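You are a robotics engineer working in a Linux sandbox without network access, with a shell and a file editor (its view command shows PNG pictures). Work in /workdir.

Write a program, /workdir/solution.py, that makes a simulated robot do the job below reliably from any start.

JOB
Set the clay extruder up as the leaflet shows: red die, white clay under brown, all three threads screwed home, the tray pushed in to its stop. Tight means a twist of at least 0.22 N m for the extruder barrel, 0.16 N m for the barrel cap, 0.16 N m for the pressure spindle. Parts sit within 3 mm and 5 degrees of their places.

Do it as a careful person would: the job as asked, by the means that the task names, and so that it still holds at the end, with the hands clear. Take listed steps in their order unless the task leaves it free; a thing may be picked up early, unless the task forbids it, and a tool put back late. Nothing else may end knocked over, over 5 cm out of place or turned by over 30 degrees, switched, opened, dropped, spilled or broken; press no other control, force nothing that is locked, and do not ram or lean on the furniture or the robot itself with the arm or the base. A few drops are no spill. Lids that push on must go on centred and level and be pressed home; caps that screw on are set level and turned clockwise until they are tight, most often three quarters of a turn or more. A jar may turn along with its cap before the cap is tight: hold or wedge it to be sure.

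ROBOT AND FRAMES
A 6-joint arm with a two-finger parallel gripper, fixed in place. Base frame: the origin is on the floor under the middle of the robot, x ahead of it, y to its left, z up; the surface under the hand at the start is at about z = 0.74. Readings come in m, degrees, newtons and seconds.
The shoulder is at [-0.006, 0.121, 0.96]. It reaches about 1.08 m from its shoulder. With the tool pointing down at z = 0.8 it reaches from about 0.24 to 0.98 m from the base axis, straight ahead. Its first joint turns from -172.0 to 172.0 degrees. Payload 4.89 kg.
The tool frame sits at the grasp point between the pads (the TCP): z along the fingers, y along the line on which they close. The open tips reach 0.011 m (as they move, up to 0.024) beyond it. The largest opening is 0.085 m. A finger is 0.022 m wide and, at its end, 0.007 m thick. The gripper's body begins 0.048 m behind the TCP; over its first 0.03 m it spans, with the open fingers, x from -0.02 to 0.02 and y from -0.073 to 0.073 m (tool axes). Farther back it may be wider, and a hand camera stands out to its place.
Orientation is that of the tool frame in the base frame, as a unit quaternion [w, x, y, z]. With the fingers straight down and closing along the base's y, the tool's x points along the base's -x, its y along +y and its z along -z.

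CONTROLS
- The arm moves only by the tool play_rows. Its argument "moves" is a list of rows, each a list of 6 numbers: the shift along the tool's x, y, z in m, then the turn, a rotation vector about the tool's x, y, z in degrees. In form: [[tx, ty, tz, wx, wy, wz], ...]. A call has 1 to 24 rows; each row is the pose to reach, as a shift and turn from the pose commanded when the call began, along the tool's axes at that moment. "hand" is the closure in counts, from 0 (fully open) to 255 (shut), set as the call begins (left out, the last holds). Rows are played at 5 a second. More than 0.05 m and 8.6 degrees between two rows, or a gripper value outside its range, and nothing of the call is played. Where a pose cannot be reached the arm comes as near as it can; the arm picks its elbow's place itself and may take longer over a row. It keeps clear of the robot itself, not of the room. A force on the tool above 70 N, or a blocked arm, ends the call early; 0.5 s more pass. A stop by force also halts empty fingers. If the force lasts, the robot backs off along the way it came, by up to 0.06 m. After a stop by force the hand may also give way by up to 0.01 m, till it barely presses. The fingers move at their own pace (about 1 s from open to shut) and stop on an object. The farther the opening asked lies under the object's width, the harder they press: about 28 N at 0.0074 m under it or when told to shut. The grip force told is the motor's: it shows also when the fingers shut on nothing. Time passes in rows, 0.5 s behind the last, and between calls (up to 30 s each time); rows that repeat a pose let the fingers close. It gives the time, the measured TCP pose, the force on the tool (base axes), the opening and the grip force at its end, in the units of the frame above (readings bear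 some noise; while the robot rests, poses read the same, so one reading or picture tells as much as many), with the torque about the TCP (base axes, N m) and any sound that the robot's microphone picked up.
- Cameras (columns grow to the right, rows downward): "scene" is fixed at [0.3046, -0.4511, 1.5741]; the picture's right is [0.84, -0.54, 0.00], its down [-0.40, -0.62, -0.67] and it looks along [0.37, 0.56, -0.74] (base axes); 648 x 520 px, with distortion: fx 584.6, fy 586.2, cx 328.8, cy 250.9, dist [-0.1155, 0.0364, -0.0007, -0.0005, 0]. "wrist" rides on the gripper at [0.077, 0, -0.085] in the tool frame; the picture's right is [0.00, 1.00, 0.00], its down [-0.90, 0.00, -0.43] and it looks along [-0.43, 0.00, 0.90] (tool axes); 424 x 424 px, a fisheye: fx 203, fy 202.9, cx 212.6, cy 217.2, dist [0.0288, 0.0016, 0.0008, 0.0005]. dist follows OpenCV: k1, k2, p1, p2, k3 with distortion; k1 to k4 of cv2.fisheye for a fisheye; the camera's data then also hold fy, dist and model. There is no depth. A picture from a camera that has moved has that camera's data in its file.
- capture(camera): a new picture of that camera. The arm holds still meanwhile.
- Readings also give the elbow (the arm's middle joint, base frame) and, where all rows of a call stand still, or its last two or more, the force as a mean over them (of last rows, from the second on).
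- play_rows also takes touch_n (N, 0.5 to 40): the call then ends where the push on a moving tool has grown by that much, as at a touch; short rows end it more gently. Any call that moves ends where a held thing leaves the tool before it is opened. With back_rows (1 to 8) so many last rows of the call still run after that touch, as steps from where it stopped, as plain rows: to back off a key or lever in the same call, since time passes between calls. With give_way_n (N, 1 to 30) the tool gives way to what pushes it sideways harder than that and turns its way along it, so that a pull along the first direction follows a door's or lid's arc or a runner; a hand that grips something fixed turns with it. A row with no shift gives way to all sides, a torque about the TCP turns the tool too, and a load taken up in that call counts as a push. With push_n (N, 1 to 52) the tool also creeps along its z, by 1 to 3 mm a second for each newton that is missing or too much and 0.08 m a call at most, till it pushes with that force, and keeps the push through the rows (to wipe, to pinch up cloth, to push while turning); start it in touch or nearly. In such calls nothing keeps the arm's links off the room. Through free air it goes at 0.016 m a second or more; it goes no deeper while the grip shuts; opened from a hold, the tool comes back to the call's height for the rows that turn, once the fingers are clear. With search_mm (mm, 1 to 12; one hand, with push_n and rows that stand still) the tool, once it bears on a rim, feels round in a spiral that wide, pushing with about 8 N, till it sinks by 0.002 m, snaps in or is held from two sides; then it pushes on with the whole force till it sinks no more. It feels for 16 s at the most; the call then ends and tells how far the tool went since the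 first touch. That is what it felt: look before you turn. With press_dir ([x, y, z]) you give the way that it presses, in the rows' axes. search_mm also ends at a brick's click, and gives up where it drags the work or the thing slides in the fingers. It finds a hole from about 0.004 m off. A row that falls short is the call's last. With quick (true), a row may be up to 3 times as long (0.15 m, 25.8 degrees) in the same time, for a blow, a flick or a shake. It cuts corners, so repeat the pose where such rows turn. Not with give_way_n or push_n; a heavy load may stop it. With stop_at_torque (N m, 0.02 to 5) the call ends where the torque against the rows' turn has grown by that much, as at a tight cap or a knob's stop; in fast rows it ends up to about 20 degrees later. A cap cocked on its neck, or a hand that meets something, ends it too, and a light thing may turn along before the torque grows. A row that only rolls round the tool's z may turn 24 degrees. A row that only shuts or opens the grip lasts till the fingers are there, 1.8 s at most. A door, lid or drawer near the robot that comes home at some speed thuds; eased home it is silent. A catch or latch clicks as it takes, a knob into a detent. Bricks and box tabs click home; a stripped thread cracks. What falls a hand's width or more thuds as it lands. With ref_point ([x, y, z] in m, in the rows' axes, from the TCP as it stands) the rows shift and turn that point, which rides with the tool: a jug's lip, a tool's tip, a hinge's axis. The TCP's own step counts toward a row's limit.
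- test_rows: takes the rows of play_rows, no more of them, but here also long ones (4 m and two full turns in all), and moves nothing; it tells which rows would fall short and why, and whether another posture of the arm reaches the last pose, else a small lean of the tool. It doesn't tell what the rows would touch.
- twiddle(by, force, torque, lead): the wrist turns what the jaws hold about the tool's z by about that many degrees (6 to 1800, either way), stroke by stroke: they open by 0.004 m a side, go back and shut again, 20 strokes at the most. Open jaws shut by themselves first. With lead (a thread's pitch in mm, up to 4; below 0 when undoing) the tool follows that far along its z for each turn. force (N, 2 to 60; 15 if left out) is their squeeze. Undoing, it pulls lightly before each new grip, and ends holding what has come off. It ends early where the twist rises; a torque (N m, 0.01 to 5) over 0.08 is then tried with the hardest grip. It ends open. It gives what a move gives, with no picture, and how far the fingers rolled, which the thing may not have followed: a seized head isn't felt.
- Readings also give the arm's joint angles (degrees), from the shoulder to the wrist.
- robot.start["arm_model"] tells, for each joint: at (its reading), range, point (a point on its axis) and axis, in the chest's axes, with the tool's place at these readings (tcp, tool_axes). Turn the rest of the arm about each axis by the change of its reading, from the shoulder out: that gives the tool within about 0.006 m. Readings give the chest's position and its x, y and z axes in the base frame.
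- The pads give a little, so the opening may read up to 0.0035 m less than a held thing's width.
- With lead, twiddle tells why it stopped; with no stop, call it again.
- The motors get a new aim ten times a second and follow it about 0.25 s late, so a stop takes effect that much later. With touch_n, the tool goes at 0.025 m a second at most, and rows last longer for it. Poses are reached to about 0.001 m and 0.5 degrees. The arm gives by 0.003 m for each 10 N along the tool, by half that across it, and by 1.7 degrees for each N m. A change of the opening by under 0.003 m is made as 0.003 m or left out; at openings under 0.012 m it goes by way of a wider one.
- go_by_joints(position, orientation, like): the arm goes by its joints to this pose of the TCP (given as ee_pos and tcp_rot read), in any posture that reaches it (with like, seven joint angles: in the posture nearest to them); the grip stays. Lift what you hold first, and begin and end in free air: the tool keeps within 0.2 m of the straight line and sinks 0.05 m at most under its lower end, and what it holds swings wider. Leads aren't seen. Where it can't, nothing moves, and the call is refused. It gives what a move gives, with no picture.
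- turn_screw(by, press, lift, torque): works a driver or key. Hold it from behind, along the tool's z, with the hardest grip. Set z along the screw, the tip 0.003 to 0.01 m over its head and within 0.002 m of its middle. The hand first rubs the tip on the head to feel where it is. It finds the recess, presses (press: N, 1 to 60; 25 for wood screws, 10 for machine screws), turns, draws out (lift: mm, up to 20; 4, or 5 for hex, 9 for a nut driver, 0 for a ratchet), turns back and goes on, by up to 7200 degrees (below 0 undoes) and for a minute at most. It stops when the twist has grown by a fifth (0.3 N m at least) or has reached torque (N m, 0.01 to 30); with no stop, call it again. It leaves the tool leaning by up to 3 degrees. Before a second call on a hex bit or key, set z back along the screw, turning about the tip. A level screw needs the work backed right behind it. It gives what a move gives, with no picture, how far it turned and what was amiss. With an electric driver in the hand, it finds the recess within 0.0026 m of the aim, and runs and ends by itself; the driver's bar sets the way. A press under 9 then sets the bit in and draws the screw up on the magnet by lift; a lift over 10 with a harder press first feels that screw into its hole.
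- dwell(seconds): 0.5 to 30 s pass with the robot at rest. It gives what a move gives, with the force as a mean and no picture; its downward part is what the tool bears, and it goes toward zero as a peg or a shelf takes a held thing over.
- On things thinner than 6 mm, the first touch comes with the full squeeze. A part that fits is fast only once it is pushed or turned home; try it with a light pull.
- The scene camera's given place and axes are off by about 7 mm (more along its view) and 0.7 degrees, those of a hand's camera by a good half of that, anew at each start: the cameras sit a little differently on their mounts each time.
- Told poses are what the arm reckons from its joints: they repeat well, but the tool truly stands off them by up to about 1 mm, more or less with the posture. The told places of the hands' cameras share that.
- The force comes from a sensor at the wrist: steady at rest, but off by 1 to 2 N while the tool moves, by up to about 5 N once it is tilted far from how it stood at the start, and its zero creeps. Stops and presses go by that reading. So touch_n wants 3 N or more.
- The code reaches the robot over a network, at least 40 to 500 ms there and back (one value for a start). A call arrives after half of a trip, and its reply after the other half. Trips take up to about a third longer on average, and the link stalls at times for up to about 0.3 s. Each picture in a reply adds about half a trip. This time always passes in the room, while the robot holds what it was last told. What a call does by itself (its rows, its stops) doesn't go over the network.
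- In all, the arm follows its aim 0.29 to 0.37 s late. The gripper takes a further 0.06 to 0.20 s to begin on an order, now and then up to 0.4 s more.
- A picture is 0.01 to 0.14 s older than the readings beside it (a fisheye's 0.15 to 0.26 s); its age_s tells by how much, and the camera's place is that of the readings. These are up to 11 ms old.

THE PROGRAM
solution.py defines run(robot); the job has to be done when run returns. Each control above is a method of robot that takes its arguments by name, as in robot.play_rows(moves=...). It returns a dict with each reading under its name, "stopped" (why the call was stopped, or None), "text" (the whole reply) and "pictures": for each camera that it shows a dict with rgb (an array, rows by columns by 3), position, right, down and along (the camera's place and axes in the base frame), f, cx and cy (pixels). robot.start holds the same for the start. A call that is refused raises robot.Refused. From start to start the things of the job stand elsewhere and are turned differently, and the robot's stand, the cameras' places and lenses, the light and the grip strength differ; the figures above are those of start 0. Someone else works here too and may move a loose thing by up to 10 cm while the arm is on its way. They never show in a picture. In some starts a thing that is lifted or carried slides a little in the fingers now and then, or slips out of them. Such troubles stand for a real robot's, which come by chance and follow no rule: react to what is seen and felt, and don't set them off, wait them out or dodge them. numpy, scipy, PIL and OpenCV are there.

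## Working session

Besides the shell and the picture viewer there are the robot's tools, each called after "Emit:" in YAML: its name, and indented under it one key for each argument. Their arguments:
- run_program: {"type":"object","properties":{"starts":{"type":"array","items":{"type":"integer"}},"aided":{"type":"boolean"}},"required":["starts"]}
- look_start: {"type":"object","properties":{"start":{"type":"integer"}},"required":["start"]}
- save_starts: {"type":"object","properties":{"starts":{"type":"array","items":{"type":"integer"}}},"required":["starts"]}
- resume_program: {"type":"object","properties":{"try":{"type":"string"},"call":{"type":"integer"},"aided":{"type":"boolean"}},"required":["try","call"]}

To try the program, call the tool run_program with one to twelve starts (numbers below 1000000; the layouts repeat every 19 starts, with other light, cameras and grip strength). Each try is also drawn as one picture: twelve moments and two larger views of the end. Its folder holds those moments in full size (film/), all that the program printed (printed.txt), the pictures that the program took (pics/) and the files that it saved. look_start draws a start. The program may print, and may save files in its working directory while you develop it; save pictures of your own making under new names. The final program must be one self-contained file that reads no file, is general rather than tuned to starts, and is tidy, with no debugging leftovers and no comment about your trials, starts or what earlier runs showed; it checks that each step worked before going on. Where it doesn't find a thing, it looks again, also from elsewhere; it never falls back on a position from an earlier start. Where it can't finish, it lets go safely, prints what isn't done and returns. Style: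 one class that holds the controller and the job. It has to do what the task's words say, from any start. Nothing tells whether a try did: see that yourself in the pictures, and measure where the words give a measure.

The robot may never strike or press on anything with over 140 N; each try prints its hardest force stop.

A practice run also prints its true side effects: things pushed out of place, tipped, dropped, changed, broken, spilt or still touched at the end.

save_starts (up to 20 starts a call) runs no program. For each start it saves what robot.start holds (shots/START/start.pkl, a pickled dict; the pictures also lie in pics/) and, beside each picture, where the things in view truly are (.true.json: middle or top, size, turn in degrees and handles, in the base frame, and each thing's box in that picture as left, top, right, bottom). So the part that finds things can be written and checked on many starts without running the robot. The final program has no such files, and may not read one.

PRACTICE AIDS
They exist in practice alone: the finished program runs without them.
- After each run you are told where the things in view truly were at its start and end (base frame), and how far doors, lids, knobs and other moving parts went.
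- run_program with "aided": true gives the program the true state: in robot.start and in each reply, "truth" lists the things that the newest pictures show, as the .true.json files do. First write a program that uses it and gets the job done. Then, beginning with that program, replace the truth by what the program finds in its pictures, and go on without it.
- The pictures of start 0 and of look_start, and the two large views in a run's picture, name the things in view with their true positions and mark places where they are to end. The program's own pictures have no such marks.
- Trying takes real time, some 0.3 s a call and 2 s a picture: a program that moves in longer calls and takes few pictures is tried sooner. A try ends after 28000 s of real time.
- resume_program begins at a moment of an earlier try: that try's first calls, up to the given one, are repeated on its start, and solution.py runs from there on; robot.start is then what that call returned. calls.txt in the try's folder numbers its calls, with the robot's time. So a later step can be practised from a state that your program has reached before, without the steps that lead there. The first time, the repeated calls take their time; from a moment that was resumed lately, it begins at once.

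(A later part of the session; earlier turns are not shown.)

```bash
cd /workdir; cat dev/p2_vision.py; cat dev/build.py
```

```text
# ---------------------------------------------------------------- pictures

CONTRAST = np.array([[0.3, 0.5, 0.2], [1.2, -1.2, 0.0], [-0.5, -0.5, 1.0]], np.float32)

# A tint is the logarithm of the brightness, of red over green and of green over blue.
TINT = np.array([[1 / 3, 1 / 3, 1 / 3], [1, -1, 0], [0, 1, -1]], np.float32)
COLOURS = {
    'table': ((-0.1, 0.0, 0.0), (0.5, 0.1, 0.13)),
    'metal': ((0.2, 0.01, -0.02), (0.95, 0.14, 0.17)),
    'white': ((0.7, 0.03, 0.04), (0.47, 0.12, 0.15)),
    'black': ((-1.6, 0.0, -0.02), (1.05, 0.25, 0.28)),
    'green': ((-0.55, -0.22, 0.16), (0.8, 0.15, 0.18)),
    'wood': ((0.2, 0.16, 0.22), (0.7, 0.11, 0.14)),
    'red': ((-0.35, 0.85, 0.1), (0.9, 0.38, 0.22)),
    'brown': ((-0.4, 0.54, 0.36), (0.75, 0.2, 0.19)),
    'orange': ((-0.5, 0.8, 0.72), (0.9, 0.28, 0.38)),
    'brass': ((-0.3, 0.26, 0.98), (1.3, 0.22, 0.6)),
}


def project(view, points):
    local = into(view.pose, points)
    off_axis = np.hypot(local[..., 0], local[..., 1]) + 1e-12
    angle = np.arctan2(off_axis, local[..., 2])
    scale = angle * np.polyval([*view.dist[3::-1], 1], angle ** 2) / off_axis
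    return local[..., :2] * scale[..., None] * view.focal + view.centre


def sample(image, pixels, how=cv2.INTER_LINEAR):
    flat = pixels.reshape(-1, 2).astype(np.float32)
    padded = np.vstack([flat, np.zeros((512 - len(flat) % 512, 2), np.float32)]).reshape(-1, 512, 2)
    values = cv2.remap(image, padded, None, how, borderMode=cv2.BORDER_REPLICATE)
    return values.reshape((-1,) + image.shape[2:])[:len(flat)].reshape(pixels.shape[:-1] + image.shape[2:])


def shows(view, points, others=()):
    """Which points lie in the picture, hidden neither by the hand nor by other things."""
    eye = view.pose[:3, 3]
    shown = np.linalg.norm(project(view, points) - view.centre, axis=1) < 0.465 * min(view.image.shape[:2])
    shown &= ~hidden(view.hand, into(view.tool, points), into(view.tool, eye), 0.0015)
    for name, pose in others:
        shown &= ~hidden(KIT[name].solids, into(pose, points), into(pose, eye))
    return shown


def edge_marks(view, solids, pose, gap, others=()):
    """The model's edge points that the view shows: in the model, in the picture, their normals there."""
    points, directions = outline(solids, into(pose, view.pose[:3, 3]), gap)
    shown = shows(view, out_of(pose, points), others)
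    points, directions = points[shown], directions[shown]
    pixels = project(view, out_of(pose, points))
    along = (project(view, out_of(pose, points + 1e-4 * directions)) - pixels) * gap / 1e-4
    spacing = np.linalg.norm(along, axis=1) + 1e-9
    return Record(points=points, pixels=pixels, normals=along[:, ::-1] * (1, -1) / spacing[:, None],
                  weights=np.minimum(spacing / 2.5, 1))


def nearest_edges(view, marks, span):
    """For each mark, how far along its normal the picture has an edge that runs its way, and the contrast."""
    steps = np.arange(-span - 1.5, span + 1.51, 0.5)
    normals = marks.normals[:, None, None]
    pixels = (marks.pixels[:, None, None] + steps[:, None, None] * normals
              + np.array([[-1], [0], [1]]) * normals[..., ::-1] * (1, -1))
    strips = sample(view.image, pixels, cv2.INTER_CUBIC)
    slopes = np.linalg.norm((strips[:, 4:] - strips[:, :-4]).mean(2), axis=2)
    askew = np.linalg.norm(strips[:, 3:-3, 2] - strips[:, 3:-3, 0], axis=2)
    before, here, after, steps = slopes[:, :-2], slopes[:, 1:-1], slopes[:, 2:], steps[3:-3]
    merit = np.sqrt(here) * (here >= before) * (here > after) * (askew < 0.7 * here) * np.exp(-(steps / span) ** 2)
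    best = np.arange(len(merit)), merit.argmax(1)
    bend = np.minimum(before[best] - 2 * here[best] + after[best], -1e-6)
    found = merit[best] > 0
    return found * (steps[best[1]] + 0.25 * (before[best] - after[best]) / bend), found * here[best]


def fit(views, solids, place, freedom, spans=(5, 4, 3, 2, 2, 1.5, 1.5), gap=0.0015, others=()):
    """Fits a model's edges to the views. place(x) gives the model's pose for the unknowns x, which
    start at zero and are expected within the freedom. support is the share of edges borne out."""
    freedom = np.array(freedom, float)
    x = np.zeros(len(freedom))
    for span in spans:
        pose = place(x * freedom)
        marks = [edge_marks(view, solids, pose, gap, others) for view in views]
        offsets, contrasts = np.hstack([nearest_edges(view, m, span) for view, m in zip(views, marks)])
        spacing = np.concatenate([m.weights for m in marks])
        weights = spacing * np.clip((contrasts - 0.04) / 0.15, 0, 1)
        slopes = []
        for change in np.eye(len(x)) * 1e-3:
            moved = place((x + change) * freedom)
            slopes.append(np.concatenate([((project(view, out_of(moved, m.points)) - m.pixels) * m.normals).sum(1)
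                                          for view, m in zip(views, marks)]) / 1e-3)
        slopes, step = np.array(slopes), np.zeros(len(x))
        for _ in range(8):
            errors = offsets - step @ slopes
            trust = 4 * weights / (1 + (errors / (0.3 * span)) ** 2) ** 2
            step = np.linalg.solve(slopes * trust @ slopes.T + np.eye(len(x)), slopes @ (trust * offsets) - x)
        x += step
    borne_out = spacing @ ((np.abs(errors) < 1) & (contrasts > 0.06))
    return Record(x=x * freedom, pose=place(x * freedom), support=borne_out / max(spacing.sum(), 10))


def make_view(picture, tool, opening, mount):
    """A wrist picture with its colours taken relative to the grey of the table."""
    rgb = np.asarray(picture['rgb'], np.float32)
    pixels = rgb[:len(rgb) * 2 // 3].reshape(-1, 3)
    grey = pixels[(pixels.mean(1) > 35) & (np.ptp(pixels, axis=1) < 0.3 * pixels.mean(1))]
    rgb = rgb / np.float32(np.percentile(grey, 45, axis=0) if len(grey) else 100)
    told = pose_at(picture['position'])
    told[:3, :3] = Rotation.from_matrix(np.c_[picture['right'], picture['down'], picture['along']]).as_matrix()
    return Record(image=rgb @ CONTRAST.T, tint=np.log(cv2.blur(rgb, (2, 2)) * 0.95 + 0.05) @ TINT.T,
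                  told=told, pose=told @ nudge(mount), tool=tool, hand=fingers(opening) + WRIST[:2],
                  dist=np.array(picture['dist'], float), focal=np.array([picture['f'], picture['fy']]),
                  centre=np.array([picture['cx'], picture['cy']]))


def likeness(tints, colour):
    middle, spread = COLOURS[colour]
    return np.exp(-0.5 * (((tints - middle) / spread) ** 2).sum(-1) ** 2)


def colour_at(views, points, colour, others=()):
    """How well the colour shows at the points."""
    tints = np.vstack([sample(view.tint, project(view, points[shows(view, points, others)])) for view in views])
    return likeness(tints, colour).sum() / max(len(tints), 1)


def sheen(views, points):
    """How far the brightness at the points departs from an even slope, as it does on curved metal."""
    departures = [0]
    for view in views:
        pixels = project(view, points[shows(view, points)])
        bright, slope = sample(cv2.blur(view.tint[..., 0], (3, 3)), pixels), np.c_[pixels, np.ones(len(pixels))]
        departures += list(bright - slope @ np.linalg.lstsq(slope, bright, rcond=None)[0])
    return np.median(np.abs(departures))


def colour_match(views, name, pose, others=()):
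    """How well the thing's colour shows on its main body, and not round about it."""
    kit, middle = KIT[name], (KIT[name].solids[0].lo + KIT[name].solids[0].hi) / 2
    body = filling(kit.solids[:1], 0.004) - middle
    inside = out_of(pose, middle + 0.8 * body)
    match = colour_at(views, inside, kit.colour, others)
    if kit.colour == 'metal':
        return match * min(sheen(views, inside) / 0.06, 1) ** 2
    if name == TRAY:
        match *= 0.4 + 0.6 * colour_at(views, out_of(pose, HANDLE_TOP), kit.colour, others)
    around = []
    for view in views:
        eye, near = into(pose, view.pose[:3, 3]), middle + 1.6 * body
        beside = near[~hidden(kit.solids, 2 * near - eye, eye, 0.002)]
        around.append(colour_at([view], out_of(pose, beside), kit.colour, others))
    return match * (1 - np.mean(around))


def examine(views, name, guess, others=(), fewest=2, settled=False):
    """Fits a resting thing's pose to the nearest views that show it; score says how well it agrees.
    A settled thing keeps the height and pitch of the guess."""
    mark = out_of(guess, HANDLE_TOP.mean(0) * (name == TRAY))
    views = sorted((view for view in views if shows(view, mark[None], others)[0]),
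                   key=lambda view: np.linalg.norm(view.pose[:3, 3] - guess[:3, 3]))[:4]
    if len(views) < fewest:
        return Record(pose=guess, score=0.0)
    lying, free, yaw = not stands(guess), not settled, yaw_of(guess)
    found = fit(views, KIT[name].solids, lambda x: pose_at(guess[:3, 3] + x[:3], yaw + x[4], lean(guess) + x[3]),
                [0.005, 0.005, 0.003 * free, 3 * lying * free, 5 * (lying or not KIT[name].round)],
                gap=0.002, others=others)
    resting = np.exp(-(found.x[2] / (0.04 if name == STAND else 0.009)) ** 4 - (found.x[3] / 16) ** 4)
    colour = colour_match(views, name, found.pose, others)
    return Record(pose=found.pose, score=found.support * resting * colour ** 0.7)


def table_shows_in(view, cap):
    """How much lighter the cap's hole shows at the level of its foot than the cap does. Seen at a slant,
    the hole is there only if the cap is upside down."""
    hole, body = (sample(view.tint, project(view, cap[:3, 3] + filling([tube(size, -8, -8)], 0.002)))[:, 0]
                  for size in (4, 34))
    return np.median(hole) - np.median(body)


def best_of(findings):
    return max(findings, key=lambda found: found.score, default=Record(pose=None, score=0.0))


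def level_grid(area, level, cell):
    return np.dstack(np.meshgrid(np.arange(*area[0], cell), np.arange(*area[1], cell), level, indexing='ij'))


def summed(layer, offsets, weights):
    """For each cell of a map, the weighted sum of the cells at these offsets from it."""
    cells = np.round(offsets[:, :2]).astype(int)
    kernel = np.zeros(2 * np.abs(cells).max(0) + 1, np.float32)
    np.add.at(kernel, tuple((cells + np.abs(cells).max(0)).T), weights)
    return cv2.filter2D(layer, -1, kernel, borderType=cv2.BORDER_CONSTANT)


def overhead(views, grid, colour):
    """Maps over a level grid, mostly from the steepest views: the colour's likeness, and the
    strength and direction of edges (as the cosine and sine of twice their angle)."""
    maps, total = 0, 1e-9
    for view in views:
        pixels, ray = project(view, grid), view.pose[:3, 3] - grid
        shown = shows(view, grid[::4, ::4].reshape(-1, 3)).reshape(grid[::4, ::4].shape[:2])
        shown = cv2.resize(cv2.erode(np.float32(shown), np.ones((3, 3))), grid.shape[1::-1])
        weight = (shown * (ray[..., 2] / np.linalg.norm(ray, axis=2)) ** 12)[..., None]
        dx, dy = np.gradient(cv2.GaussianBlur(sample(view.image, pixels), (0, 0), 0.6), axis=(0, 1))
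        edges = np.dstack([(dy * dy - dx * dx).sum(2), (-2 * dx * dy).sum(2)])
        edges /= (dx * dx + dy * dy).sum(2)[..., None] + 0.04 ** 2
        maps = maps + weight * np.dstack([likeness(sample(view.tint, pixels), colour), edges])
        total = total + weight
    return cv2.GaussianBlur(np.float32(maps / total), (0, 0), 0.8)


def proposals(views, name, area, pitch, height, taken):
    """The likeliest poses of a thing that rests at this pitch and height, away from the taken points."""
    kit, cell = KIT[name], 0.0025
    top = kit.solids[0].hi[2]
    level = height + (max(0.6 * top, top - 0.005) if pitch == 0 else 0)
    grid = level_grid(area, level, cell)
    free = KDTree(taken[:, :2]).query(grid[..., :2], distance_upper_bound=0.006)[0] > 0.006
    maps = overhead(views, grid, kit.colour) * free[..., None]
    yaws = [0] if kit.round and pitch == 0 else range(0, 360, 8)
    points, directions = outline(kit.solids, into(pose_at([0, 0, 0], 0, pitch), 5 * UP), cell / 2)
    body, scores = filling(kit.solids[:1], cell), []
    if not pitch:
        near_top = points[:, 2] > top - 0.07
        points, directions = points[near_top], directions[near_top]
        body = body[np.hypot(body[:, 0], body[:, 1]) >= kit.solids[0].bore]
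    elif kit.round and pitch > 70:
        shading = body[np.linspace(0, len(body) - 1, len(points)).astype(int)]
        points, directions = np.vstack([points, shading]), np.vstack([directions, 0 * shading + UP])
    for yaw in yaws:
        pose = pose_at([0, 0, 0], yaw, pitch)
        x, y, _ = out_of(pose, directions).T
        rim, inside = out_of(pose, points) / cell, out_of(pose, body) / cell
        edges = summed(maps[..., 1], rim, x * x - y * y) + summed(maps[..., 2], rim, 2 * x * y)
        colour = summed(maps[..., 0], inside, 1 / len(body))
        scores.append(free * colour * np.maximum(edges, 0) / (x * x + y * y).sum())
    scores, found = np.array(scores), []
    for _ in range(4 if len(yaws) == 1 else 12):
        turn, i, j = np.unravel_index(scores.argmax(), scores.shape)
        if scores[turn, i, j] > 0.02:
            found.append(Record(pose=pose_at([*grid[i, j, :2], height], yaws[turn], pitch), score=scores[turn, i, j]))
        alike = np.abs(wrapped(np.array(yaws) - yaws[turn])) < 25
        scores[alike, max(i - 4, 0):i + 5, max(j - 4, 0):j + 5] = 0
    return found


def refine(views, name, guess, others=()):
    """Fits from the guess and again from round about it, as a fit may cling to the wrong edges."""
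    best = examine(views, name, guess, others)
    changes = np.diag((0.005, 0.006, 6))[:2 if KIT[name].round and stands(guess) else 3]
    changes = [*changes, *-changes]
    for scale in (1.8, 1):
        middle, yaw = np.r_[best.pose[:2, 3], guess[2, 3]], yaw_of(best.pose)
        for along, across, turn in scale * np.array(changes):
            other = pose_at(middle + along * toward(yaw) + across * toward(yaw + 90), yaw + turn, lean(guess))
            best = best_of([best, examine(views, name, other, others)])
    return best


def search(views, name, area, table, others=(), paper=np.zeros((0, 3)), askew=False):
    """The best fitting pose of a thing that rests in the area, on the table or else anyhow, with its score."""
    rests = product((0, 30, 60, 90), np.arange(0.015, 0.2, 0.015)) if askew else KIT[name].rests
    taken = np.vstack([paper] + [out_of(pose, filling(KIT[other].solids[:1 if other == STAND else None]))
                                 for other, pose in others if not askew])
    proposed = [each for pitch, height in rests for each in proposals(views, name, area, pitch, table + height, taken)]
    guesses = [each.pose for each in sorted(proposed, key=lambda each: -each.score)[:100]]
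    if name == TRAY:
        guesses += [guess @ pose_at([0.024, 0, 0], 180) for guess in guesses]
    guesses.sort(key=lambda guess: -examine(views, name, guess, others).score)
    return best_of(refine(views, name, guess, others) for guess in guesses[:2])


def readings(views, layers, points):
    """What each view's layer shows at the points; nan where it doesn't show them."""
    return np.array([np.where(shows(view, points), sample(layer, project(view, points)), np.nan)
                     for view, layer in zip(views, layers)])


def leaflets(views, area, table):
    """Points on the leaflets, which slope up and away from long, bright edges on the table."""
    cell, points = 0.005, [np.zeros((0, 3))]
    grid = level_grid(area, table, cell)
    bright = readings(views, [view.tint[..., 0] for view in views], grid.reshape(-1, 3)).reshape(-1, *grid.shape[:2])
    steps = np.clip(np.pad(bright[:, 4:] - bright[:, :-4], ((0, 0), (3, 1), (0, 0))), -0.1, 0.4)
    evidence = np.nansum(steps - 0.15, 0) / np.maximum(np.isfinite(steps).sum(0), 1)
    yaws, along = np.arange(-20, 21), np.arange(-0.21, 0.211, cell)
    scores = np.array([summed(evidence, np.outer(along, toward(yaw + 90)) / cell, 1 / len(along)) for yaw in yaws])
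    while scores.max() > 0.07:
        turn, i, j = np.unravel_index(scores.argmax(), scores.shape)
        face = pose_at(grid[i, j] - 0.008 * toward(yaws[turn]), yaws[turn], 20)
        points.append(out_of(face, filling([box(0, 0, -230, 230, 0, 285)], 0.012)))
        scores[:, :, max(j - len(along), 0):j + len(along)] = 0
    return np.unique(np.vstack(points), axis=0)


def low_things(views, area, table):
    """Points that may belong to things on the table: no view shows bare table behind them."""
    bare = []
    for view in views:
        bright = np.uint8(np.clip(view.tint[..., 0] * 80 + 128, 0, 255))
        bare.append(likeness(view.tint, 'table') * (bright < cv2.medianBlur(bright, 61) + 18.0))
    points, found = level_grid(area, table, 0.005).reshape(-1, 3), []
    for rise in (0.008, 0.01, 0.012, 0.015, 0.02):
        points = points + rise * UP
        seen = readings(views, [np.float32(layer) for layer in bare], points)
        points = points[(np.isfinite(seen).sum(0) > 1) & ~(seen > 0.35).any(0)]
        found.append(points)
    return np.vstack(found)
import sys
src=''.join(open(f'/workdir/dev/{p}.py').read() for p in('p1_geom','p2_vision','p3_job'))
open('/workdir/dev/job.py','w').write(src)
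if sys.argv[1]=='final': open('/workdir/solution.py','w').write(src)
else: open('/workdir/solution.py','w').write(src+"\nimport sys; sys.path.insert(0,'/workdir/dev')\nfrom harness import *\n"+open(f'/workdir/dev/{sys.argv[1]}.py').read())
```

```bash
cd /workdir; sed -i 's/^LAST={}$/LAST=dict(fit=Record(support=0))/' dev/devrun.py; cat dev/e5.py; cat dev/e6.py; python3 dev/build.py e6; cat dev/ed.py
```

```text
exec(open('/workdir/dev/devrun.py').read())
# stress test: parts are let fall at random moments of their carry, when they are over something
exec(open('/workdir/dev/devrun.py').read())
import random
_play=ExtruderJob.play
DROPS={}
CFG=eval(open('/workdir/dev/stress.txt').read())
def play(j,rows,**o):
    name=j.held
    if name and DROPS.get(name,0)<CFG['each'] and np.any(rows) and len(rows)>2 and not o:
        tree=KDTree(j.obstacles(name)[:,:2]); w=j.held_width
        for k in range(1,len(rows)):
            P=j.aim@nudge(rows[min(k+CFG['lag'],len(rows)-1)])@j.in_hand
            pts=out_of(P,KIT[name].points)
            over=tree.query(pts[:,:2])[0].min()<0.005 and np.linalg.norm(np.array(rows[k])[:2]-np.array(rows[k-1])[:2])>0.005
            if random.random()<CFG['rate'].get(name,0)*(1 if over else CFG['bare']):
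                DROPS[name]=DROPS.get(name,0)+1
                _play(j,rows[:k])
                rest=[change_of(np.linalg.inv(nudge(rows[k-1]))@nudge(r)) for r in rows[k:k+3]]
                j.held=None; say('PRINT forced drop',name,mm(into(j.places[STAND],(j.tool()@j.in_hand)[:3,3])))
                _play(j,rest,hand=int(round((0.085-w-0.012)*3000))); j.open_to(w-0.015); j.last_seen[name]=j.aim[:3,3]
                raise RuntimeError('let fall on purpose')
    return _play(j,rows,**o)
ExtruderJob.play=play
def after_stock(j,o,*a):
    name=j.to_do()[0]; t=j.robot.truth.get(NAMES.get(name))
    if t and name in DROPS: say('PRINT   truly',name,mm(into(j.places[STAND],np.array(t['centre']))),'tilt',t['tilt'],'found',name in j.places,truth_err(j,name,j.places[name]) if name in j.places else '')
wrap('look_again',after_stock)
_to_do=ExtruderJob.to_do
ExtruderJob.to_do=lambda j: [] if CFG.get('until') in j.done else _to_do(j)
def sub(path, old, new, count=1):
    path='/workdir/dev/'+{1:'p1_geom.py',2:'p2_vision.py',3:'p3_job.py','d':'devrun.py'}[path]
    s=open(path).read()
    assert s.count(old)>=1, (path, old[:80])
    open(path,'w').write(s.replace(old,new,count))
def between_(path, a, b, new):
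    path='/workdir/dev/'+{1:'p1_geom.py',2:'p2_vision.py',3:'p3_job.py','d':'devrun.py'}[path]
    s=open(path).read(); i=s.index(a); j=s.index(b,i)
    open(path,'w').write(s[:i]+new+s[j:])
```

Emit:
resume_program:
  try: "026_start70"
  call: 418
  aided: true

```text
start 70: the program ran to its end; ended at 3608 s after 936 calls; force stops 0; side effects: none; picture: runs/028_start70/film.png
truly, at the start (base frame, m): star die middle [0.693, 0.204, 0.762], turned -118.0 degrees; white clay roll middle [0.635, -0.145, 0.754], turned -99.0 degrees; brown clay roll middle [0.527, -0.05, 0.754], turned -121.0 degrees; brass piston middle [0.848, 0.107, 0.748], turned -110.0 degrees; catch tray middle [0.864, 0.389, 0.755], turned -14.0 degrees; extruder barrel middle [0.705, 0.347, 0.762], turned -147.0 degrees; barrel cap middle [0.814, 0.017, 0.75], turned 119.0 degrees; pressure spindle middle [0.592, -0.024, 0.761], turned -14.0 degrees; square die middle [0.636, 0.234, 0.762], turned -118.0 degrees; coil die middle [0.75, 0.174, 0.762], turned -118.0 degrees; die board middle [0.693, 0.204, 0.749], turned -118.0 degrees
truly, at the end (base frame, m): brass piston middle [0.665, 0.075, 0.884], turned -108.0 degrees; catch tray middle [0.654, 0.075, 0.76], turned -90.0 degrees; extruder barrel middle [0.665, 0.075, 0.853], turned -135.0 degrees; barrel cap middle [0.697, -0.075, 0.75], turned 150.0 degrees; pressure spindle middle [0.592, -0.024, 0.761], turned -14.0 degrees; screw block middle [0.81, -0.095, 0.758], turned -90.0 degrees; coil die middle [0.75, 0.175, 0.762], turned -118.0 degrees; die board middle [0.693, 0.204, 0.749], turned -118.0 degrees; extruder leaflet middle [0.98, 0.061, 0.873], turned -89.0 degrees; square die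 middle [0.614, 0.226, 0.759], turned -124.0 degrees
Trouble with the barrel cap: the barrel cap cannot be taken from above
Trouble with the barrel cap: the barrel cap cannot be taken from above
Trouble with the barrel cap: the barrel cap cannot be taken from above
Trouble with the barrel cap: the barrel cap cannot be taken from above
Trouble with the barrel cap: the barrel cap cannot be taken from above
Trouble with the barrel cap: the barrel cap cannot be taken from above
Trouble with the barrel cap: the barrel cap cannot be taken from above
Trouble with the barrel cap: the barrel cap cannot be taken from above
Trouble with the barrel cap: the barrel cap cannot be taken from above
Not done: barrel cap, pressure spindle, last check
```

```bash
cd /workdir; ls runs/028_start70 | head -30; cat dev/lg3.sh; dev/lg3.sh runs/028_start70 | head -120
```

```text
calls.txt
film
film.png
log.txt
pics
printed.txt
solution.py
state_barrelcap.pkl
#!/bin/bash
# shortest log: only job-level lines
for d in "$@"; do echo "## $d"; grep -E '^(PRINT|Traceback|[A-Za-z]*Error|  File|-- |  (grip|onstand|inbarrel|lowered))|search_mm|twid' $d/log.txt | sed -E 's/^[0-9]+ twid.*(fingers rolled.*)/  twid \1/; s/^[0-9]+ play.*(the tool went.*)/  search \1/; s/; the commanded pose is now the measured one//; s/stopped: the twist at the wrist rose to the torque asked for/TIGHT/' | cut -c1-${W:-200}; done
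## runs/028_start70
-- survey 0.0 stand [0.6647 0.0746 0.7399] -0.05 mount [-0.0025 -0.0023  0.0001  0.1032  0.0735 -0.127 ] support 0
-- take barrel cap
  grip barrel cap [ 0.  0. -7.] width 0.047 firm 1 yaw -15 tilt 0 gap 0.011 upright 1 ready 1 cost 0.218
  grip barrel cap [ 0.  0. -7.] width 0.047 firm 1 yaw 90 tilt 30 gap 0.011 upright 0 ready 0 cost 19.8
-- set down barrel cap False
-- take barrel cap
  grip barrel cap [0. 0. 0.] width 0.047 firm 1 yaw 78.7 tilt 45 gap 0.011 upright 1 ready 0 cost 13.4
  grip barrel cap [ 0.  0. -7.] width 0.047 firm 1 yaw 0 tilt 0 gap 0.011 upright 1 ready 1 cost 0.0634
  grip barrel cap [ 0.  0. -7.] width 0.047 firm 1 yaw 0 tilt 30 gap 0.011 upright 0 ready 0 cost 19.1
-- set down barrel cap False
-- take barrel cap
  grip barrel cap [0. 0. 0.] width 0.047 firm 1 yaw 60.2 tilt 45 gap 0.011 upright 1 ready 0 cost 13.2
  grip barrel cap [ 0.  0. -7.] width 0.047 firm 1 yaw 0 tilt 0 gap 0.011 upright 1 ready 1 cost 0.063
  grip barrel cap [ 0.  0. -7.] width 0.047 firm 1 yaw 0 tilt 30 gap 0.011 upright 0 ready 0 cost 19.1
-- set down barrel cap False
-- take barrel cap
  grip barrel cap [0. 0. 0.] width 0.047 firm 1 yaw 60.2 tilt 45 gap 0.011 upright 1 ready 0 cost 13.2
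  grip barrel cap [ 0.  0. -7.] width 0.047 firm 1 yaw 0 tilt 0 gap 0.011 upright 1 ready 1 cost 0.0622
  grip barrel cap [ 0.  0. -7.] width 0.047 firm 1 yaw 0 tilt 30 gap 0.011 upright 0 ready 0 cost 19.1
-- set down barrel cap False
PRINT Trouble with the barrel cap: the barrel cap cannot be taken from above
-- survey 0.0 stand [0.6647 0.0746 0.7399] -0.05 mount [-0.0025 -0.0023  0.0001  0.1032  0.0735 -0.127 ] support 0.8
-- take barrel cap
  grip barrel cap [ 0.  0. -7.] width 0.047 firm 1 yaw 0 tilt 0 gap 0.011 upright 1 ready 1 cost 0.066
  grip barrel cap [ 0.  0. -7.] width 0.047 firm 1 yaw 0 tilt 30 gap 0.011 upright 0 ready 0 cost 19.1
-- set down barrel cap False
-- take barrel cap
  grip barrel cap [0. 0. 0.] width 0.047 firm 1 yaw 60.2 tilt 45 gap 0.011 upright 1 ready 0 cost 13.2
  grip barrel cap [ 0.  0. -7.] width 0.047 firm 1 yaw 0 tilt 0 gap 0.011 upright 1 ready 1 cost 0.0618
  grip barrel cap [ 0.  0. -7.] width 0.047 firm 1 yaw 0 tilt 30 gap 0.011 upright 0 ready 0 cost 19.1
-- set down barrel cap False
-- take barrel cap
  grip barrel cap [0. 0. 0.] width 0.047 firm 1 yaw 59.8 tilt 45 gap 0.011 upright 1 ready 0 cost 13.2
  grip barrel cap [0. 0. 0.] width 0.047 firm 1 yaw 60 tilt 45 gap 0.011 upright 1 ready 0 cost 13.2
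  grip barrel cap [0. 0. 0.] width 0.047 firm 1 yaw 55.9 tilt 38 gap 0.011 upright 1 ready 0 cost 13
-- set down barrel cap True
-- take barrel cap
  grip barrel cap [ 0.  0. -7.] width 0.047 firm 1 yaw -15 tilt 0 gap 0.011 upright 1 ready 1 cost 0.0632
  grip barrel cap [ 0.  0. -7.] width 0.047 firm 1 yaw -15 tilt 30 gap 0.011 upright 0 ready 0 cost 19.1
-- set down barrel cap False
PRINT Trouble with the barrel cap: the barrel cap cannot be taken from above
-- survey 0.06 stand [0.6647 0.0746 0.7399] -0.05 mount [-0.0025 -0.0023  0.0001  0.1032  0.0735 -0.127 ] support 0.83
-- take barrel cap
  grip barrel cap [ 0.  0. -7.] width 0.047 firm 1 yaw 0 tilt 0 gap 0.011 upright 1 ready 1 cost 0.0611
  grip barrel cap [ 0.  0. -7.] width 0.047 firm 1 yaw 0 tilt 30 gap 0.011 upright 0 ready 0 cost 19.1
-- set down barrel cap False
-- take barrel cap
  grip barrel cap [0. 0. 0.] width 0.047 firm 1 yaw 60.2 tilt 45 gap 0.011 upright 1 ready 0 cost 13.2
  grip barrel cap [0. 0. 0.] width 0.047 firm 1 yaw 58.2 tilt 45 gap 0.011 upright 1 ready 0 cost 13.2
-- set down barrel cap True
-- take barrel cap
  grip barrel cap [ 0.  0. -7.] width 0.047 firm 1 yaw -15 tilt 0 gap 0.011 upright 1 ready 1 cost 0.0622
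  grip barrel cap [ 0.  0. -7.] width 0.047 firm 1 yaw -15 tilt 30 gap 0.011 upright 0 ready 0 cost 19.1
-- set down barrel cap False
-- take barrel cap
  grip barrel cap [0. 0. 0.] width 0.047 firm 1 yaw 59.8 tilt 45 gap 0.011 upright 1 ready 0 cost 13.2
  grip barrel cap [ 0.  0. -7.] width 0.047 firm 1 yaw 0 tilt 0 gap 0.011 upright 1 ready 1 cost 0.0614
  grip barrel cap [ 0.  0. -7.] width 0.047 firm 1 yaw 0 tilt 30 gap 0.011 upright 0 ready 0 cost 19.1
-- set down barrel cap False
PRINT Trouble with the barrel cap: the barrel cap cannot be taken from above
-- survey 0.12 stand [0.6647 0.0746 0.7399] -0.05 mount [-0.0025 -0.0023  0.0001  0.1032  0.0735 -0.127 ] support 0.81
-- take barrel cap
  grip barrel cap [ 0.  0. -7.] width 0.047 firm 1 yaw 0 tilt 0 gap 0.011 upright 1 ready 1 cost 0.0666
  grip barrel cap [ 0.  0. -7.] width 0.047 firm 1 yaw 0 tilt 30 gap 0.011 upright 0 ready 0 cost 19.1
-- set down barrel cap False
-- take barrel cap
  grip barrel cap [0. 0. 0.] width 0.047 firm 1 yaw 59.9 tilt 45 gap 0.011 upright 1 ready 0 cost 13.2
  grip barrel cap [0. 0. 0.] width 0.047 firm 1 yaw 58.9 tilt 45 gap 0.011 upright 1 ready 0 cost 13.2
  grip barrel cap [0. 0. 0.] width 0.047 firm 1 yaw 60.7 tilt 38 gap 0.011 upright 1 ready 0 cost 13.1
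-- set down barrel cap True
-- take barrel cap
  grip barrel cap [ 0.  0. -7.] width 0.047 firm 1 yaw -15 tilt 0 gap 0.011 upright 1 ready 1 cost 0.0624
  grip barrel cap [ 0.  0. -7.] width 0.047 firm 1 yaw -15 tilt 30 gap 0.011 upright 0 ready 0 cost 19.1
-- set down barrel cap False
-- take barrel cap
  grip barrel cap [0. 0. 0.] width 0.047 firm 1 yaw 60.2 tilt 45 gap 0.011 upright 1 ready 0 cost 13.2
  grip barrel cap [ 0.  0. -7.] width 0.047 firm 1 yaw 0 tilt 0 gap 0.011 upright 1 ready 1 cost 0.0625
  grip barrel cap [ 0.  0. -7.] width 0.047 firm 1 yaw 0 tilt 30 gap 0.011 upright 0 ready 0 cost 19.1
-- set down barrel cap False
PRINT Trouble with the barrel cap: the barrel cap cannot be taken from above
-- survey 0.0 stand [0.6647 0.0746 0.7399] -0.05 mount [-0.0025 -0.0023  0.0001  0.1032  0.0735 -0.127 ] support 0.8
-- take barrel cap
  grip barrel cap [ 0.  0. -7.] width 0.047 firm 1 yaw 0 tilt 0 gap 0.011 upright 1 ready 1 cost 0.062
  grip barrel cap [ 0.  0. -7.] width 0.047 firm 1 yaw 0 tilt 30 gap 0.011 upright 0 ready 0 cost 19.1
-- set down barrel cap False
-- take barrel cap
  grip barrel cap [0. 0. 0.] width 0.047 firm 1 yaw 60.1 tilt 45 gap 0.011 upright 1 ready 0 cost 13.2
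  grip barrel cap [0. 0. 0.] width 0.047 firm 1 yaw 58.9 tilt 45 gap 0.011 upright 1 ready 0 cost 13.2
-- set down barrel cap True
-- take barrel cap
  grip barrel cap [ 0.  0. -7.] width 0.047 firm 1 yaw -15.2 tilt 0 gap 0.011 upright 1 ready 1 cost 0.0639
  grip barrel cap [ 0.  0. -7.] width 0.047 firm 1 yaw -15 tilt 30 gap 0.011 upright 0 ready 0 cost 19.1
-- set down barrel cap False
-- take barrel cap
  grip barrel cap [0. 0. 0.] width 0.047 firm 1 yaw 59.7 tilt 45 gap 0.011 upright 1 ready 0 cost 13.2
  grip barrel cap [0. 0. 0.] width 0.047 firm 1 yaw 65.3 tilt 45 gap 0.011 upright 1 ready 0 cost 13.2
-- set down barrel cap True
PRINT Trouble with the barrel cap: the barrel cap cannot be taken from above
-- survey 0.06 stand [0.6647 0.0746 0.7399] -0.05 mount [-0.0025 -0.0023  0.0001  0.1032  0.0735 -0.127 ] support 0.78
-- take barrel cap
  grip barrel cap [ 0.  0. -7.] width 0.047 firm 1 yaw -15 tilt 0 gap 0.011 upright 1 ready 1 cost 0.0631
  grip barrel cap [ 0.  0. -7.] width 0.047 firm 1 yaw -15 tilt 30 gap 0.011 upright 0 ready 0 cost 19.1
-- set down barrel cap False
-- take barrel cap
  grip barrel cap [0. 0. 0.] width 0.047 firm 1 yaw 60 tilt 45 gap 0.011 upright 1 ready 0 cost 13.2
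-- set down barrel cap True
-- take barrel cap
  grip barrel cap [ 0.  0. -7.] width 0.047 firm 1 yaw -15 tilt 0 gap 0.011 upright 1 ready 1 cost 0.0623
  grip barrel cap [ 0.  0. -7.] width 0.047 firm 1 yaw -15 tilt 30 gap 0.011 upright 0 ready 0 cost 19.1
-- set down barrel cap False
-- take barrel cap
  grip barrel cap [0. 0. 0.] width 0.047 firm 1 yaw 60.2 tilt 45 gap 0.011 upright 1 ready 0 cost 13.2
  grip barrel cap [ 0.  0. -7.] width 0.047 firm 1 yaw 0 tilt 0 gap 0.011 upright 1 ready 1 cost 0.0661
  grip barrel cap [ 0.  0. -7.] width 0.047 firm 1 yaw 0 tilt 30 gap 0.011 upright 0 ready 0 cost 19.1
-- set down barrel cap False
PRINT Trouble with the barrel cap: the barrel cap cannot be taken from above
-- survey 0.12 stand [0.6647 0.0746 0.7399] -0.05 mount [-0.0025 -0.0023  0.0001  0.1032  0.0735 -0.127 ] support 0.81
-- take barrel cap
  grip barrel cap [ 0.  0. -7.] width 0.047 firm 1 yaw 0 tilt 0 gap 0.011 upright 1 ready 1 cost 0.0617
```

```bash
cd /workdir; sed -n 1,110p runs/028_start70/log.txt | cut -c1-230; ls runs/028_start70/pics | head -60
```

```text
1 play 2 {'hand': 0} t 930.7 [0.5524, 0.3154, 0.9547] j6 19.3 F [0.9, 0.2, -0.3] [0.01, 0.11, -0.01] w 0.0851 0.1 mean force: [0.99, 0.19, -0.4]
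2 play 8  t 933.1 [0.5504, 0.0538, 0.9553] j6 -9.1 F [0.9, 0.7, -0.5] [-0.09, 0.13, -0.01] w 0.0851 0.1
3 capture
4 play 8  t 935.8 [0.5519, -0.1951, 0.9545] j6 -36.5 F [0.6, 1.0, -0.3] [-0.13, 0.1, 0.0] w 0.0851 0.1
5 capture
6 play 8  t 938.4 [0.8021, -0.1943, 0.9546] j6 -24.9 F [-0.1, 0.1, -0.3] [-0.01, -0.03, 0.0] w 0.0851 0.1
7 capture
8 play 8  t 941.0 [0.8014, 0.0547, 0.955] j6 -6.3 F [-0.1, -0.6, -0.8] [0.08, -0.02, 0.01] w 0.0851 0.0
9 capture
10 play 8  t 943.7 [0.8017, 0.3151, 0.9546] j6 13.3 F [0.3, -0.5, -0.3] [0.08, 0.03, -0.01] w 0.0851 0.1
11 capture
12 play 8  t 946.3 [0.5521, 0.3147, 0.955] j6 19.2 F [0.7, 0.2, -0.7] [-0.01, 0.1, 0.0] w 0.0851 0.1
13 capture
-- survey 0.0 stand [0.6647 0.0746 0.7399] -0.05 mount [-0.0025 -0.0023  0.0001  0.1032  0.0735 -0.127 ] support 0
  find screw block True [0.83] [ 145.3 -170.    18. ] 0 0 err [-0.2 -0.5 -0.1] ang 0
  find barrel cap True [0.04, 0.66, 0.66] [124.7  19.1  10. ] 0 0 err [-0.6 -0.4 -0.1] ang 180
  find pressure spindle True [0.52] [ -72.9 -100.    21. ] -103 90 err [-0.3 -1.3 -0.1] ang 1
===== barrel cap
== state barrelcap after call 13
-- take barrel cap
  grip barrel cap [ 0.  0. -7.] width 0.047 firm 1 yaw -15 tilt 0 gap 0.011 upright 1 ready 1 cost 0.218
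14 play 2 {'hand': 48} t 958.3 [0.5524, 0.3147, 0.955] j6 19.1 F [0.7, -0.2, -0.4] [0.06, 0.1, 0.0] w 0.0692 0.0 mean force: [0.7, -0.14, -0.61]
15 play 11  t 961.6 [0.835, 0.0805, 0.833] j6 11.1 F [0.5, 0.4, 0.6] [-0.06, 0.07, 0.0] w 0.0692 0.0
16 capture
17 play 3  t 963.2 [0.7892, 0.0932, 0.8151] j6 11.8 F [0.5, 0.5, -0.2] [-0.04, 0.06, -0.02] w 0.0692 0.0
18 capture
  find barrel cap True [0.68] [124.5  19.3  10. ] 0 0 err [-0.8 -0.2 -0.1] ang 180
  still 0.62
  grip barrel cap [ 0.  0. -7.] width 0.047 firm 1 yaw 90 tilt 30 gap 0.011 upright 0 ready 0 cost 19.8
19 play 2 {'hand': 48} t 994.6 [0.7893, 0.0931, 0.8151] j6 11.8 F [0.6, 0.2, 0.4] [0.0, 0.07, 0.0] w 0.0692 0.1 mean force: [0.71, 0.38, 0.1]
20 play 18  t 999.1 [0.7892, 0.1705, 0.8353] j6 -87.2 F [0.7, 0.0, 0.4] [0.02, 0.09, 0.0] w 0.0692 0.0
21 capture
22 play 6  t 1001.4 [0.7892, 0.0547, 0.8103] j6 -107.8 F [0.7, -0.1, -0.2] [0.06, 0.11, 0.06] w 0.0692 0.1
23 capture
  find barrel cap True [0.66] [124.4  19.2   9.9] 0 180 err [-0.9 -0.2 -0.2] ang 0
  still 0.61
24 play 2  t 1003.3 [0.7889, 0.0573, 0.8059] j6 -107.6 F [0.5, -0.3, 1.1] [-0.01, 0.08, 0.04] w 0.0692 0.0
25 play 3 {'touch_n': 6} t 1006.0 [0.7891, 0.0799, 0.7669] j6 -105.7 F [1.0, -0.9, 0.3] [0.12, 0.13, 0.08] w 0.0692 0.1
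26 play 2 {'hand': 159} t 1007.8 [0.7892, 0.0798, 0.7671] j6 -105.7 F [1.1, -1.0, 0.9] [0.12, 0.13, 0.08] w 0.0464 19.9 mean force: [1.15, -0.8, 0.6]
27 play 5  t 1009.6 [0.789, 0.0802, 0.8173] j6 -105.7 F [1.3, -0.9, -0.1] [0.1, 0.17, 0.07] w 0.0464 20.0
-- set down barrel cap False
28 play 24  t 1015.7 [0.7167, -0.0493, 0.8971] j6 22.5 F [0.7, 0.0, -0.8] [0.02, 0.08, 0.03] w 0.0464 19.9
29 play 15  t 1019.5 [0.6766, -0.1207, 0.807] j6 64.0 F [0.8, -0.8, 1.9] [-0.12, 0.29, 0.18] w 0.0464 19.7
30 play 3 {'touch_n': 4} t 1021.7 [0.6765, -0.12, 0.7771] j6 64.1 F [1.6, -0.7, 0.6] [0.02, 0.27, 0.23] w 0.0464 19.6 stopped in row 2: the force on the tool changed by as much as was asked; the commanded pose now lies on the row'
31 play 2 {'hand': 68} t 1023.3 [0.6766, -0.12, 0.7772] j6 64.1 F [1.6, -0.8, 0.6] [0.1, 0.24, 0.23] w 0.0623 0.0 mean force: [1.64, -0.97, 0.88]
32 play 3  t 1024.6 [0.6499, -0.1657, 0.8072] j6 56.0 F [1.9, -0.9, 1.2] [0.04, 0.3, 0.28] w 0.0629 0.0
-- take barrel cap
  grip barrel cap [0. 0. 0.] width 0.047 firm 1 yaw 78.7 tilt 45 gap 0.011 upright 1 ready 0 cost 13.4
33 play 2 {'hand': 48} t 1026.0 [0.65, -0.1656, 0.8071] j6 56.0 F [1.6, -0.9, 1.0] [0.06, 0.28, 0.24] w 0.0695 0.1 mean force: [1.64, -0.75, 1.13]
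34 play 24  t 1031.8 [0.6892, -0.0587, 0.8457] j6 -49.4 F [-0.1, 0.3, -0.6] [-0.06, -0.04, -0.01] w 0.0695 0.1
35 play 7  t 1033.9 [0.7005, -0.0295, 0.8484] j6 -93.5 F [-0.1, -0.3, 0.5] [0.04, -0.02, 0.0] w 0.0695 0.1
36 capture
37 play 8  t 1036.6 [0.6772, -0.1462, 0.8053] j6 -127.8 F [1.0, -0.3, 1.4] [-0.05, 0.18, 0.13] w 0.0695 0.0
38 capture
  find barrel cap True [0.12, 0.0, 0.64, 0.64] [  34.4 -152.3   10. ] 0 0 err [-0.  -0.7 -0.1] ang 180
  still 0.64
  grip barrel cap [ 0.  0. -7.] width 0.047 firm 1 yaw 0 tilt 0 gap 0.011 upright 1 ready 1 cost 0.0634
39 play 2 {'hand': 48} t 1041.0 [0.6772, -0.1461, 0.8053] j6 -127.8 F [0.6, -0.8, 1.3] [0.01, 0.14, 0.09] w 0.0695 0.0 mean force: [0.77, -0.67, 1.23]
40 play 14  t 1044.7 [0.7761, -0.0773, 0.8346] j6 -16.8 F [0.0, 0.0, -0.1] [0.0, 0.0, 0.0] w 0.0695 0.0
41 capture
42 play 3  t 1046.3 [0.6988, -0.0777, 0.814] j6 -18.9 F [0.3, 0.9, 0.5] [-0.1, 0.04, 0.0] w 0.0695 0.1
43 capture
  find barrel cap True [0.68] [  34.5 -152.3   10. ] 0 0 err [ 0.  -0.7 -0.1] ang 180
  still 0.57
  grip barrel cap [ 0.  0. -7.] width 0.047 firm 1 yaw 0 tilt 30 gap 0.011 upright 0 ready 0 cost 19.1
44 play 2 {'hand': 48} t 1077.6 [0.6988, -0.0777, 0.814] j6 -18.9 F [0.2, 0.8, 0.4] [-0.1, 0.03, 0.0] w 0.0695 0.1 mean force: [0.32, 0.67, 0.34]
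45 play 3  t 1079.0 [0.7755, -0.0775, 0.8346] j6 -16.9 F [0.0, 0.1, -1.0] [-0.01, -0.02, 0.0] w 0.0695 0.0
46 capture
47 play 6  t 1081.2 [0.6604, -0.0777, 0.8107] j6 -22.6 F [0.9, 0.9, 0.1] [-0.05, 0.18, -0.02] w 0.0695 0.1
48 capture
  find barrel cap True [0.7] [  34.4 -152.3    9.8] 0 180 err [-0.  -0.7 -0.3] ang 0
  still 0.62
49 play 2  t 1083.0 [0.6626, -0.0785, 0.8054] j6 -22.5 F [0.4, 0.8, 0.8] [-0.04, 0.16, -0.01] w 0.0695 0.0
50 play 3 {'touch_n': 6} t 1085.8 [0.6847, -0.0779, 0.7667] j6 -21.4 F [0.1, 0.4, 0.9] [0.0, 0.14, 0.01] w 0.0695 0.0
51 play 2 {'hand': 159} t 1087.5 [0.6847, -0.0778, 0.7669] j6 -20.9 F [0.4, 0.9, 1.9] [-0.01, 0.16, 0.0] w 0.046 19.9 mean force: [0.22, 0.65, 1.56]
52 play 5  t 1089.3 [0.6847, -0.0776, 0.8173] j6 -20.9 F [0.5, 0.7, -0.8] [-0.04, 0.11, -0.03] w 0.046 19.6
-- set down barrel cap False
53 play 21  t 1094.4 [0.6761, -0.1206, 0.8074] j6 64.2 F [1.8, -0.6, 0.8] [-0.02, 0.3, 0.26] w 0.046 20.4
54 play 3 {'touch_n': 4} t 1096.7 [0.6765, -0.1205, 0.7774] j6 64.3 F [0.9, -1.5, 0.5] [0.08, 0.21, 0.22] w 0.0456 20.3 stopped in row 2: the force on the tool changed by as much as was asked; the commanded pose now lies on the ro
55 play 2 {'hand': 70} t 1098.3 [0.6765, -0.1205, 0.7785] j6 64.2 F [1.3, -0.8, 0.7] [0.09, 0.21, 0.22] w 0.0623 0.0 mean force: [1.08, -1.02, 0.69]
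56 play 3  t 1099.6 [0.6504, -0.1652, 0.8075] j6 56.2 F [1.8, -0.8, 1.3] [0.01, 0.3, 0.29] w 0.0623 0.2
-- take barrel cap
  grip barrel cap [0. 0. 0.] width 0.047 firm 1 yaw 60.2 tilt 45 gap 0.011 upright 1 ready 0 cost 13.2
57 play 2 {'hand': 48} t 1101.0 [0.6504, -0.1651, 0.8087] j6 56.2 F [1.6, -1.0, 1.2] [0.04, 0.28, 0.25] w 0.0692 0.0 mean force: [1.46, -0.93, 1.29]
58 play 24  t 1106.7 [0.7119, -0.0586, 0.8474] j6 -46.4 F [0.1, 0.6, -1.2] [-0.11, 0.02, -0.01] w 0.0692 0.0
59 play 5  t 1108.4 [0.723, -0.039, 0.8485] j6 -75.2 F [0.4, 0.0, 0.2] [-0.01, 0.07, 0.0] w 0.0692 0.0
60 capture
61 play 7  t 1110.9 [0.6638, -0.1426, 0.805] j6 -107.7 F [1.2, -0.4, 1.1] [0.02, 0.24, 0.15] w 0.0692 0.2
62 capture
  find barrel cap True [0.22, 0.0, 0.7, 0.7] [  31.8 -151.5   10. ] 0 0 err [-0.7 -0.9 -0.1] ang 180
  still 0.68
  grip barrel cap [ 0.  0. -7.] width 0.047 firm 1 yaw 0 tilt 0 gap 0.011 upright 1 ready 1 cost 0.063
63 play 2 {'hand': 48} t 1114.6 [0.6639, -0.1424, 0.8049] j6 -107.7 F [1.7, -0.4, 1.2] [0.01, 0.29, 0.19] w 0.0692 0.0 mean force: [1.48, -0.29, 1.25]
64 play 12  t 1117.8 [0.773, -0.0769, 0.8353] j6 -16.8 F [0.3, 0.1, 0.0] [-0.02, 0.04, -0.01] w 0.0692 0.1
65 capture
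66 play 3  t 1119.4 [0.6966, -0.0771, 0.8143] j6 -18.9 F [1.0, 0.5, -0.7] [-0.05, 0.14, 0.01] w 0.0692 0.1
67 capture
  find barrel cap True [0.69] [  31.9 -151.3   10. ] 0 0 err [-0.6 -0.7 -0.1] ang 180
  still 0.61
  grip barrel cap [ 0.  0. -7.] width 0.047 firm 1 yaw 0 tilt 30 gap 0.011 upright 0 ready 0 cost 19.1
68 play 2 {'hand': 48} t 1150.7 [0.6967, -0.0771, 0.8143] j6 -18.8 F [0.7, 0.7, -0.1] [-0.09, 0.09, 0.01] w 0.0692 0.1 mean force: [0.92, 0.58, -0.36]
69 play 3  t 1152.1 [0.7733, -0.0762, 0.8351] j6 -16.7 F [-0.3, 0.8, -0.3] [-0.11, -0.05, 0.01] w 0.0692 0.0
70 capture
71 play 6  t 1154.3 [0.6573, -0.0775, 0.8103] j6 -22.2 F [0.9, 0.0, 1.2] [0.07, 0.25, 0.03] w 0.0692 0.0
72 capture
  find barrel cap True [0.67] [  32.3 -151.9    9.5] 0 180 err [-0.1 -1.3 -0.6] ang 0
  still 0.63
73 play 2  t 1156.2 [0.6606, -0.0774, 0.806] j6 -22.0 F [0.4, 0.3, 1.5] [0.01, 0.21, 0.01] w 0.0692 0.0
74 play 3 {'touch_n': 6} t 1158.9 [0.6829, -0.0775, 0.767] j6 -21.0 F [0.8, 0.3, 1.0] [0.0, 0.22, 0.01] w 0.0692 0.0
75 play 2 {'hand': 159} t 1160.7 [0.6829, -0.0775, 0.7672] j6 -21.0 F [0.7, 0.2, 1.8] [0.02, 0.2, 0.02] w 0.046 19.8 mean force: [0.72, 0.27, 1.38]
003.pkl
005.pkl
007.pkl
009.pkl
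011.pkl
013.pkl
016.pkl
018.pkl
021.pkl
023.pkl
036.pkl
038.pkl
041.pkl
043.pkl
046.pkl
048.pkl
060.pkl
062.pkl
065.pkl
067.pkl
070.pkl
072.pkl
084.pkl
086.pkl
089.pkl
091.pkl
094.pkl
096.pkl
1001_wrist.json
1001_wrist.png
1003_wrist.json
1003_wrist.png
1005_wrist.json
1005_wrist.png
1007_wrist.json
1007_wrist.png
1009_wrist.json
1009_wrist.png
1011_wrist.json
1011_wrist.png
1014_wrist.json
1014_wrist.png
1016_wrist.json
1016_wrist.png
1019_wrist.json
1019_wrist.png
1021_wrist.json
1021_wrist.png
1034_wrist.json
1034_wrist.png
1036_wrist.json
1036_wrist.png
1047_wrist.json
1047_wrist.png
1049_wrist.json
1049_wrist.png
1052_wrist.json
1052_wrist.png
1054_wrist.json
1054_wrist.png
```

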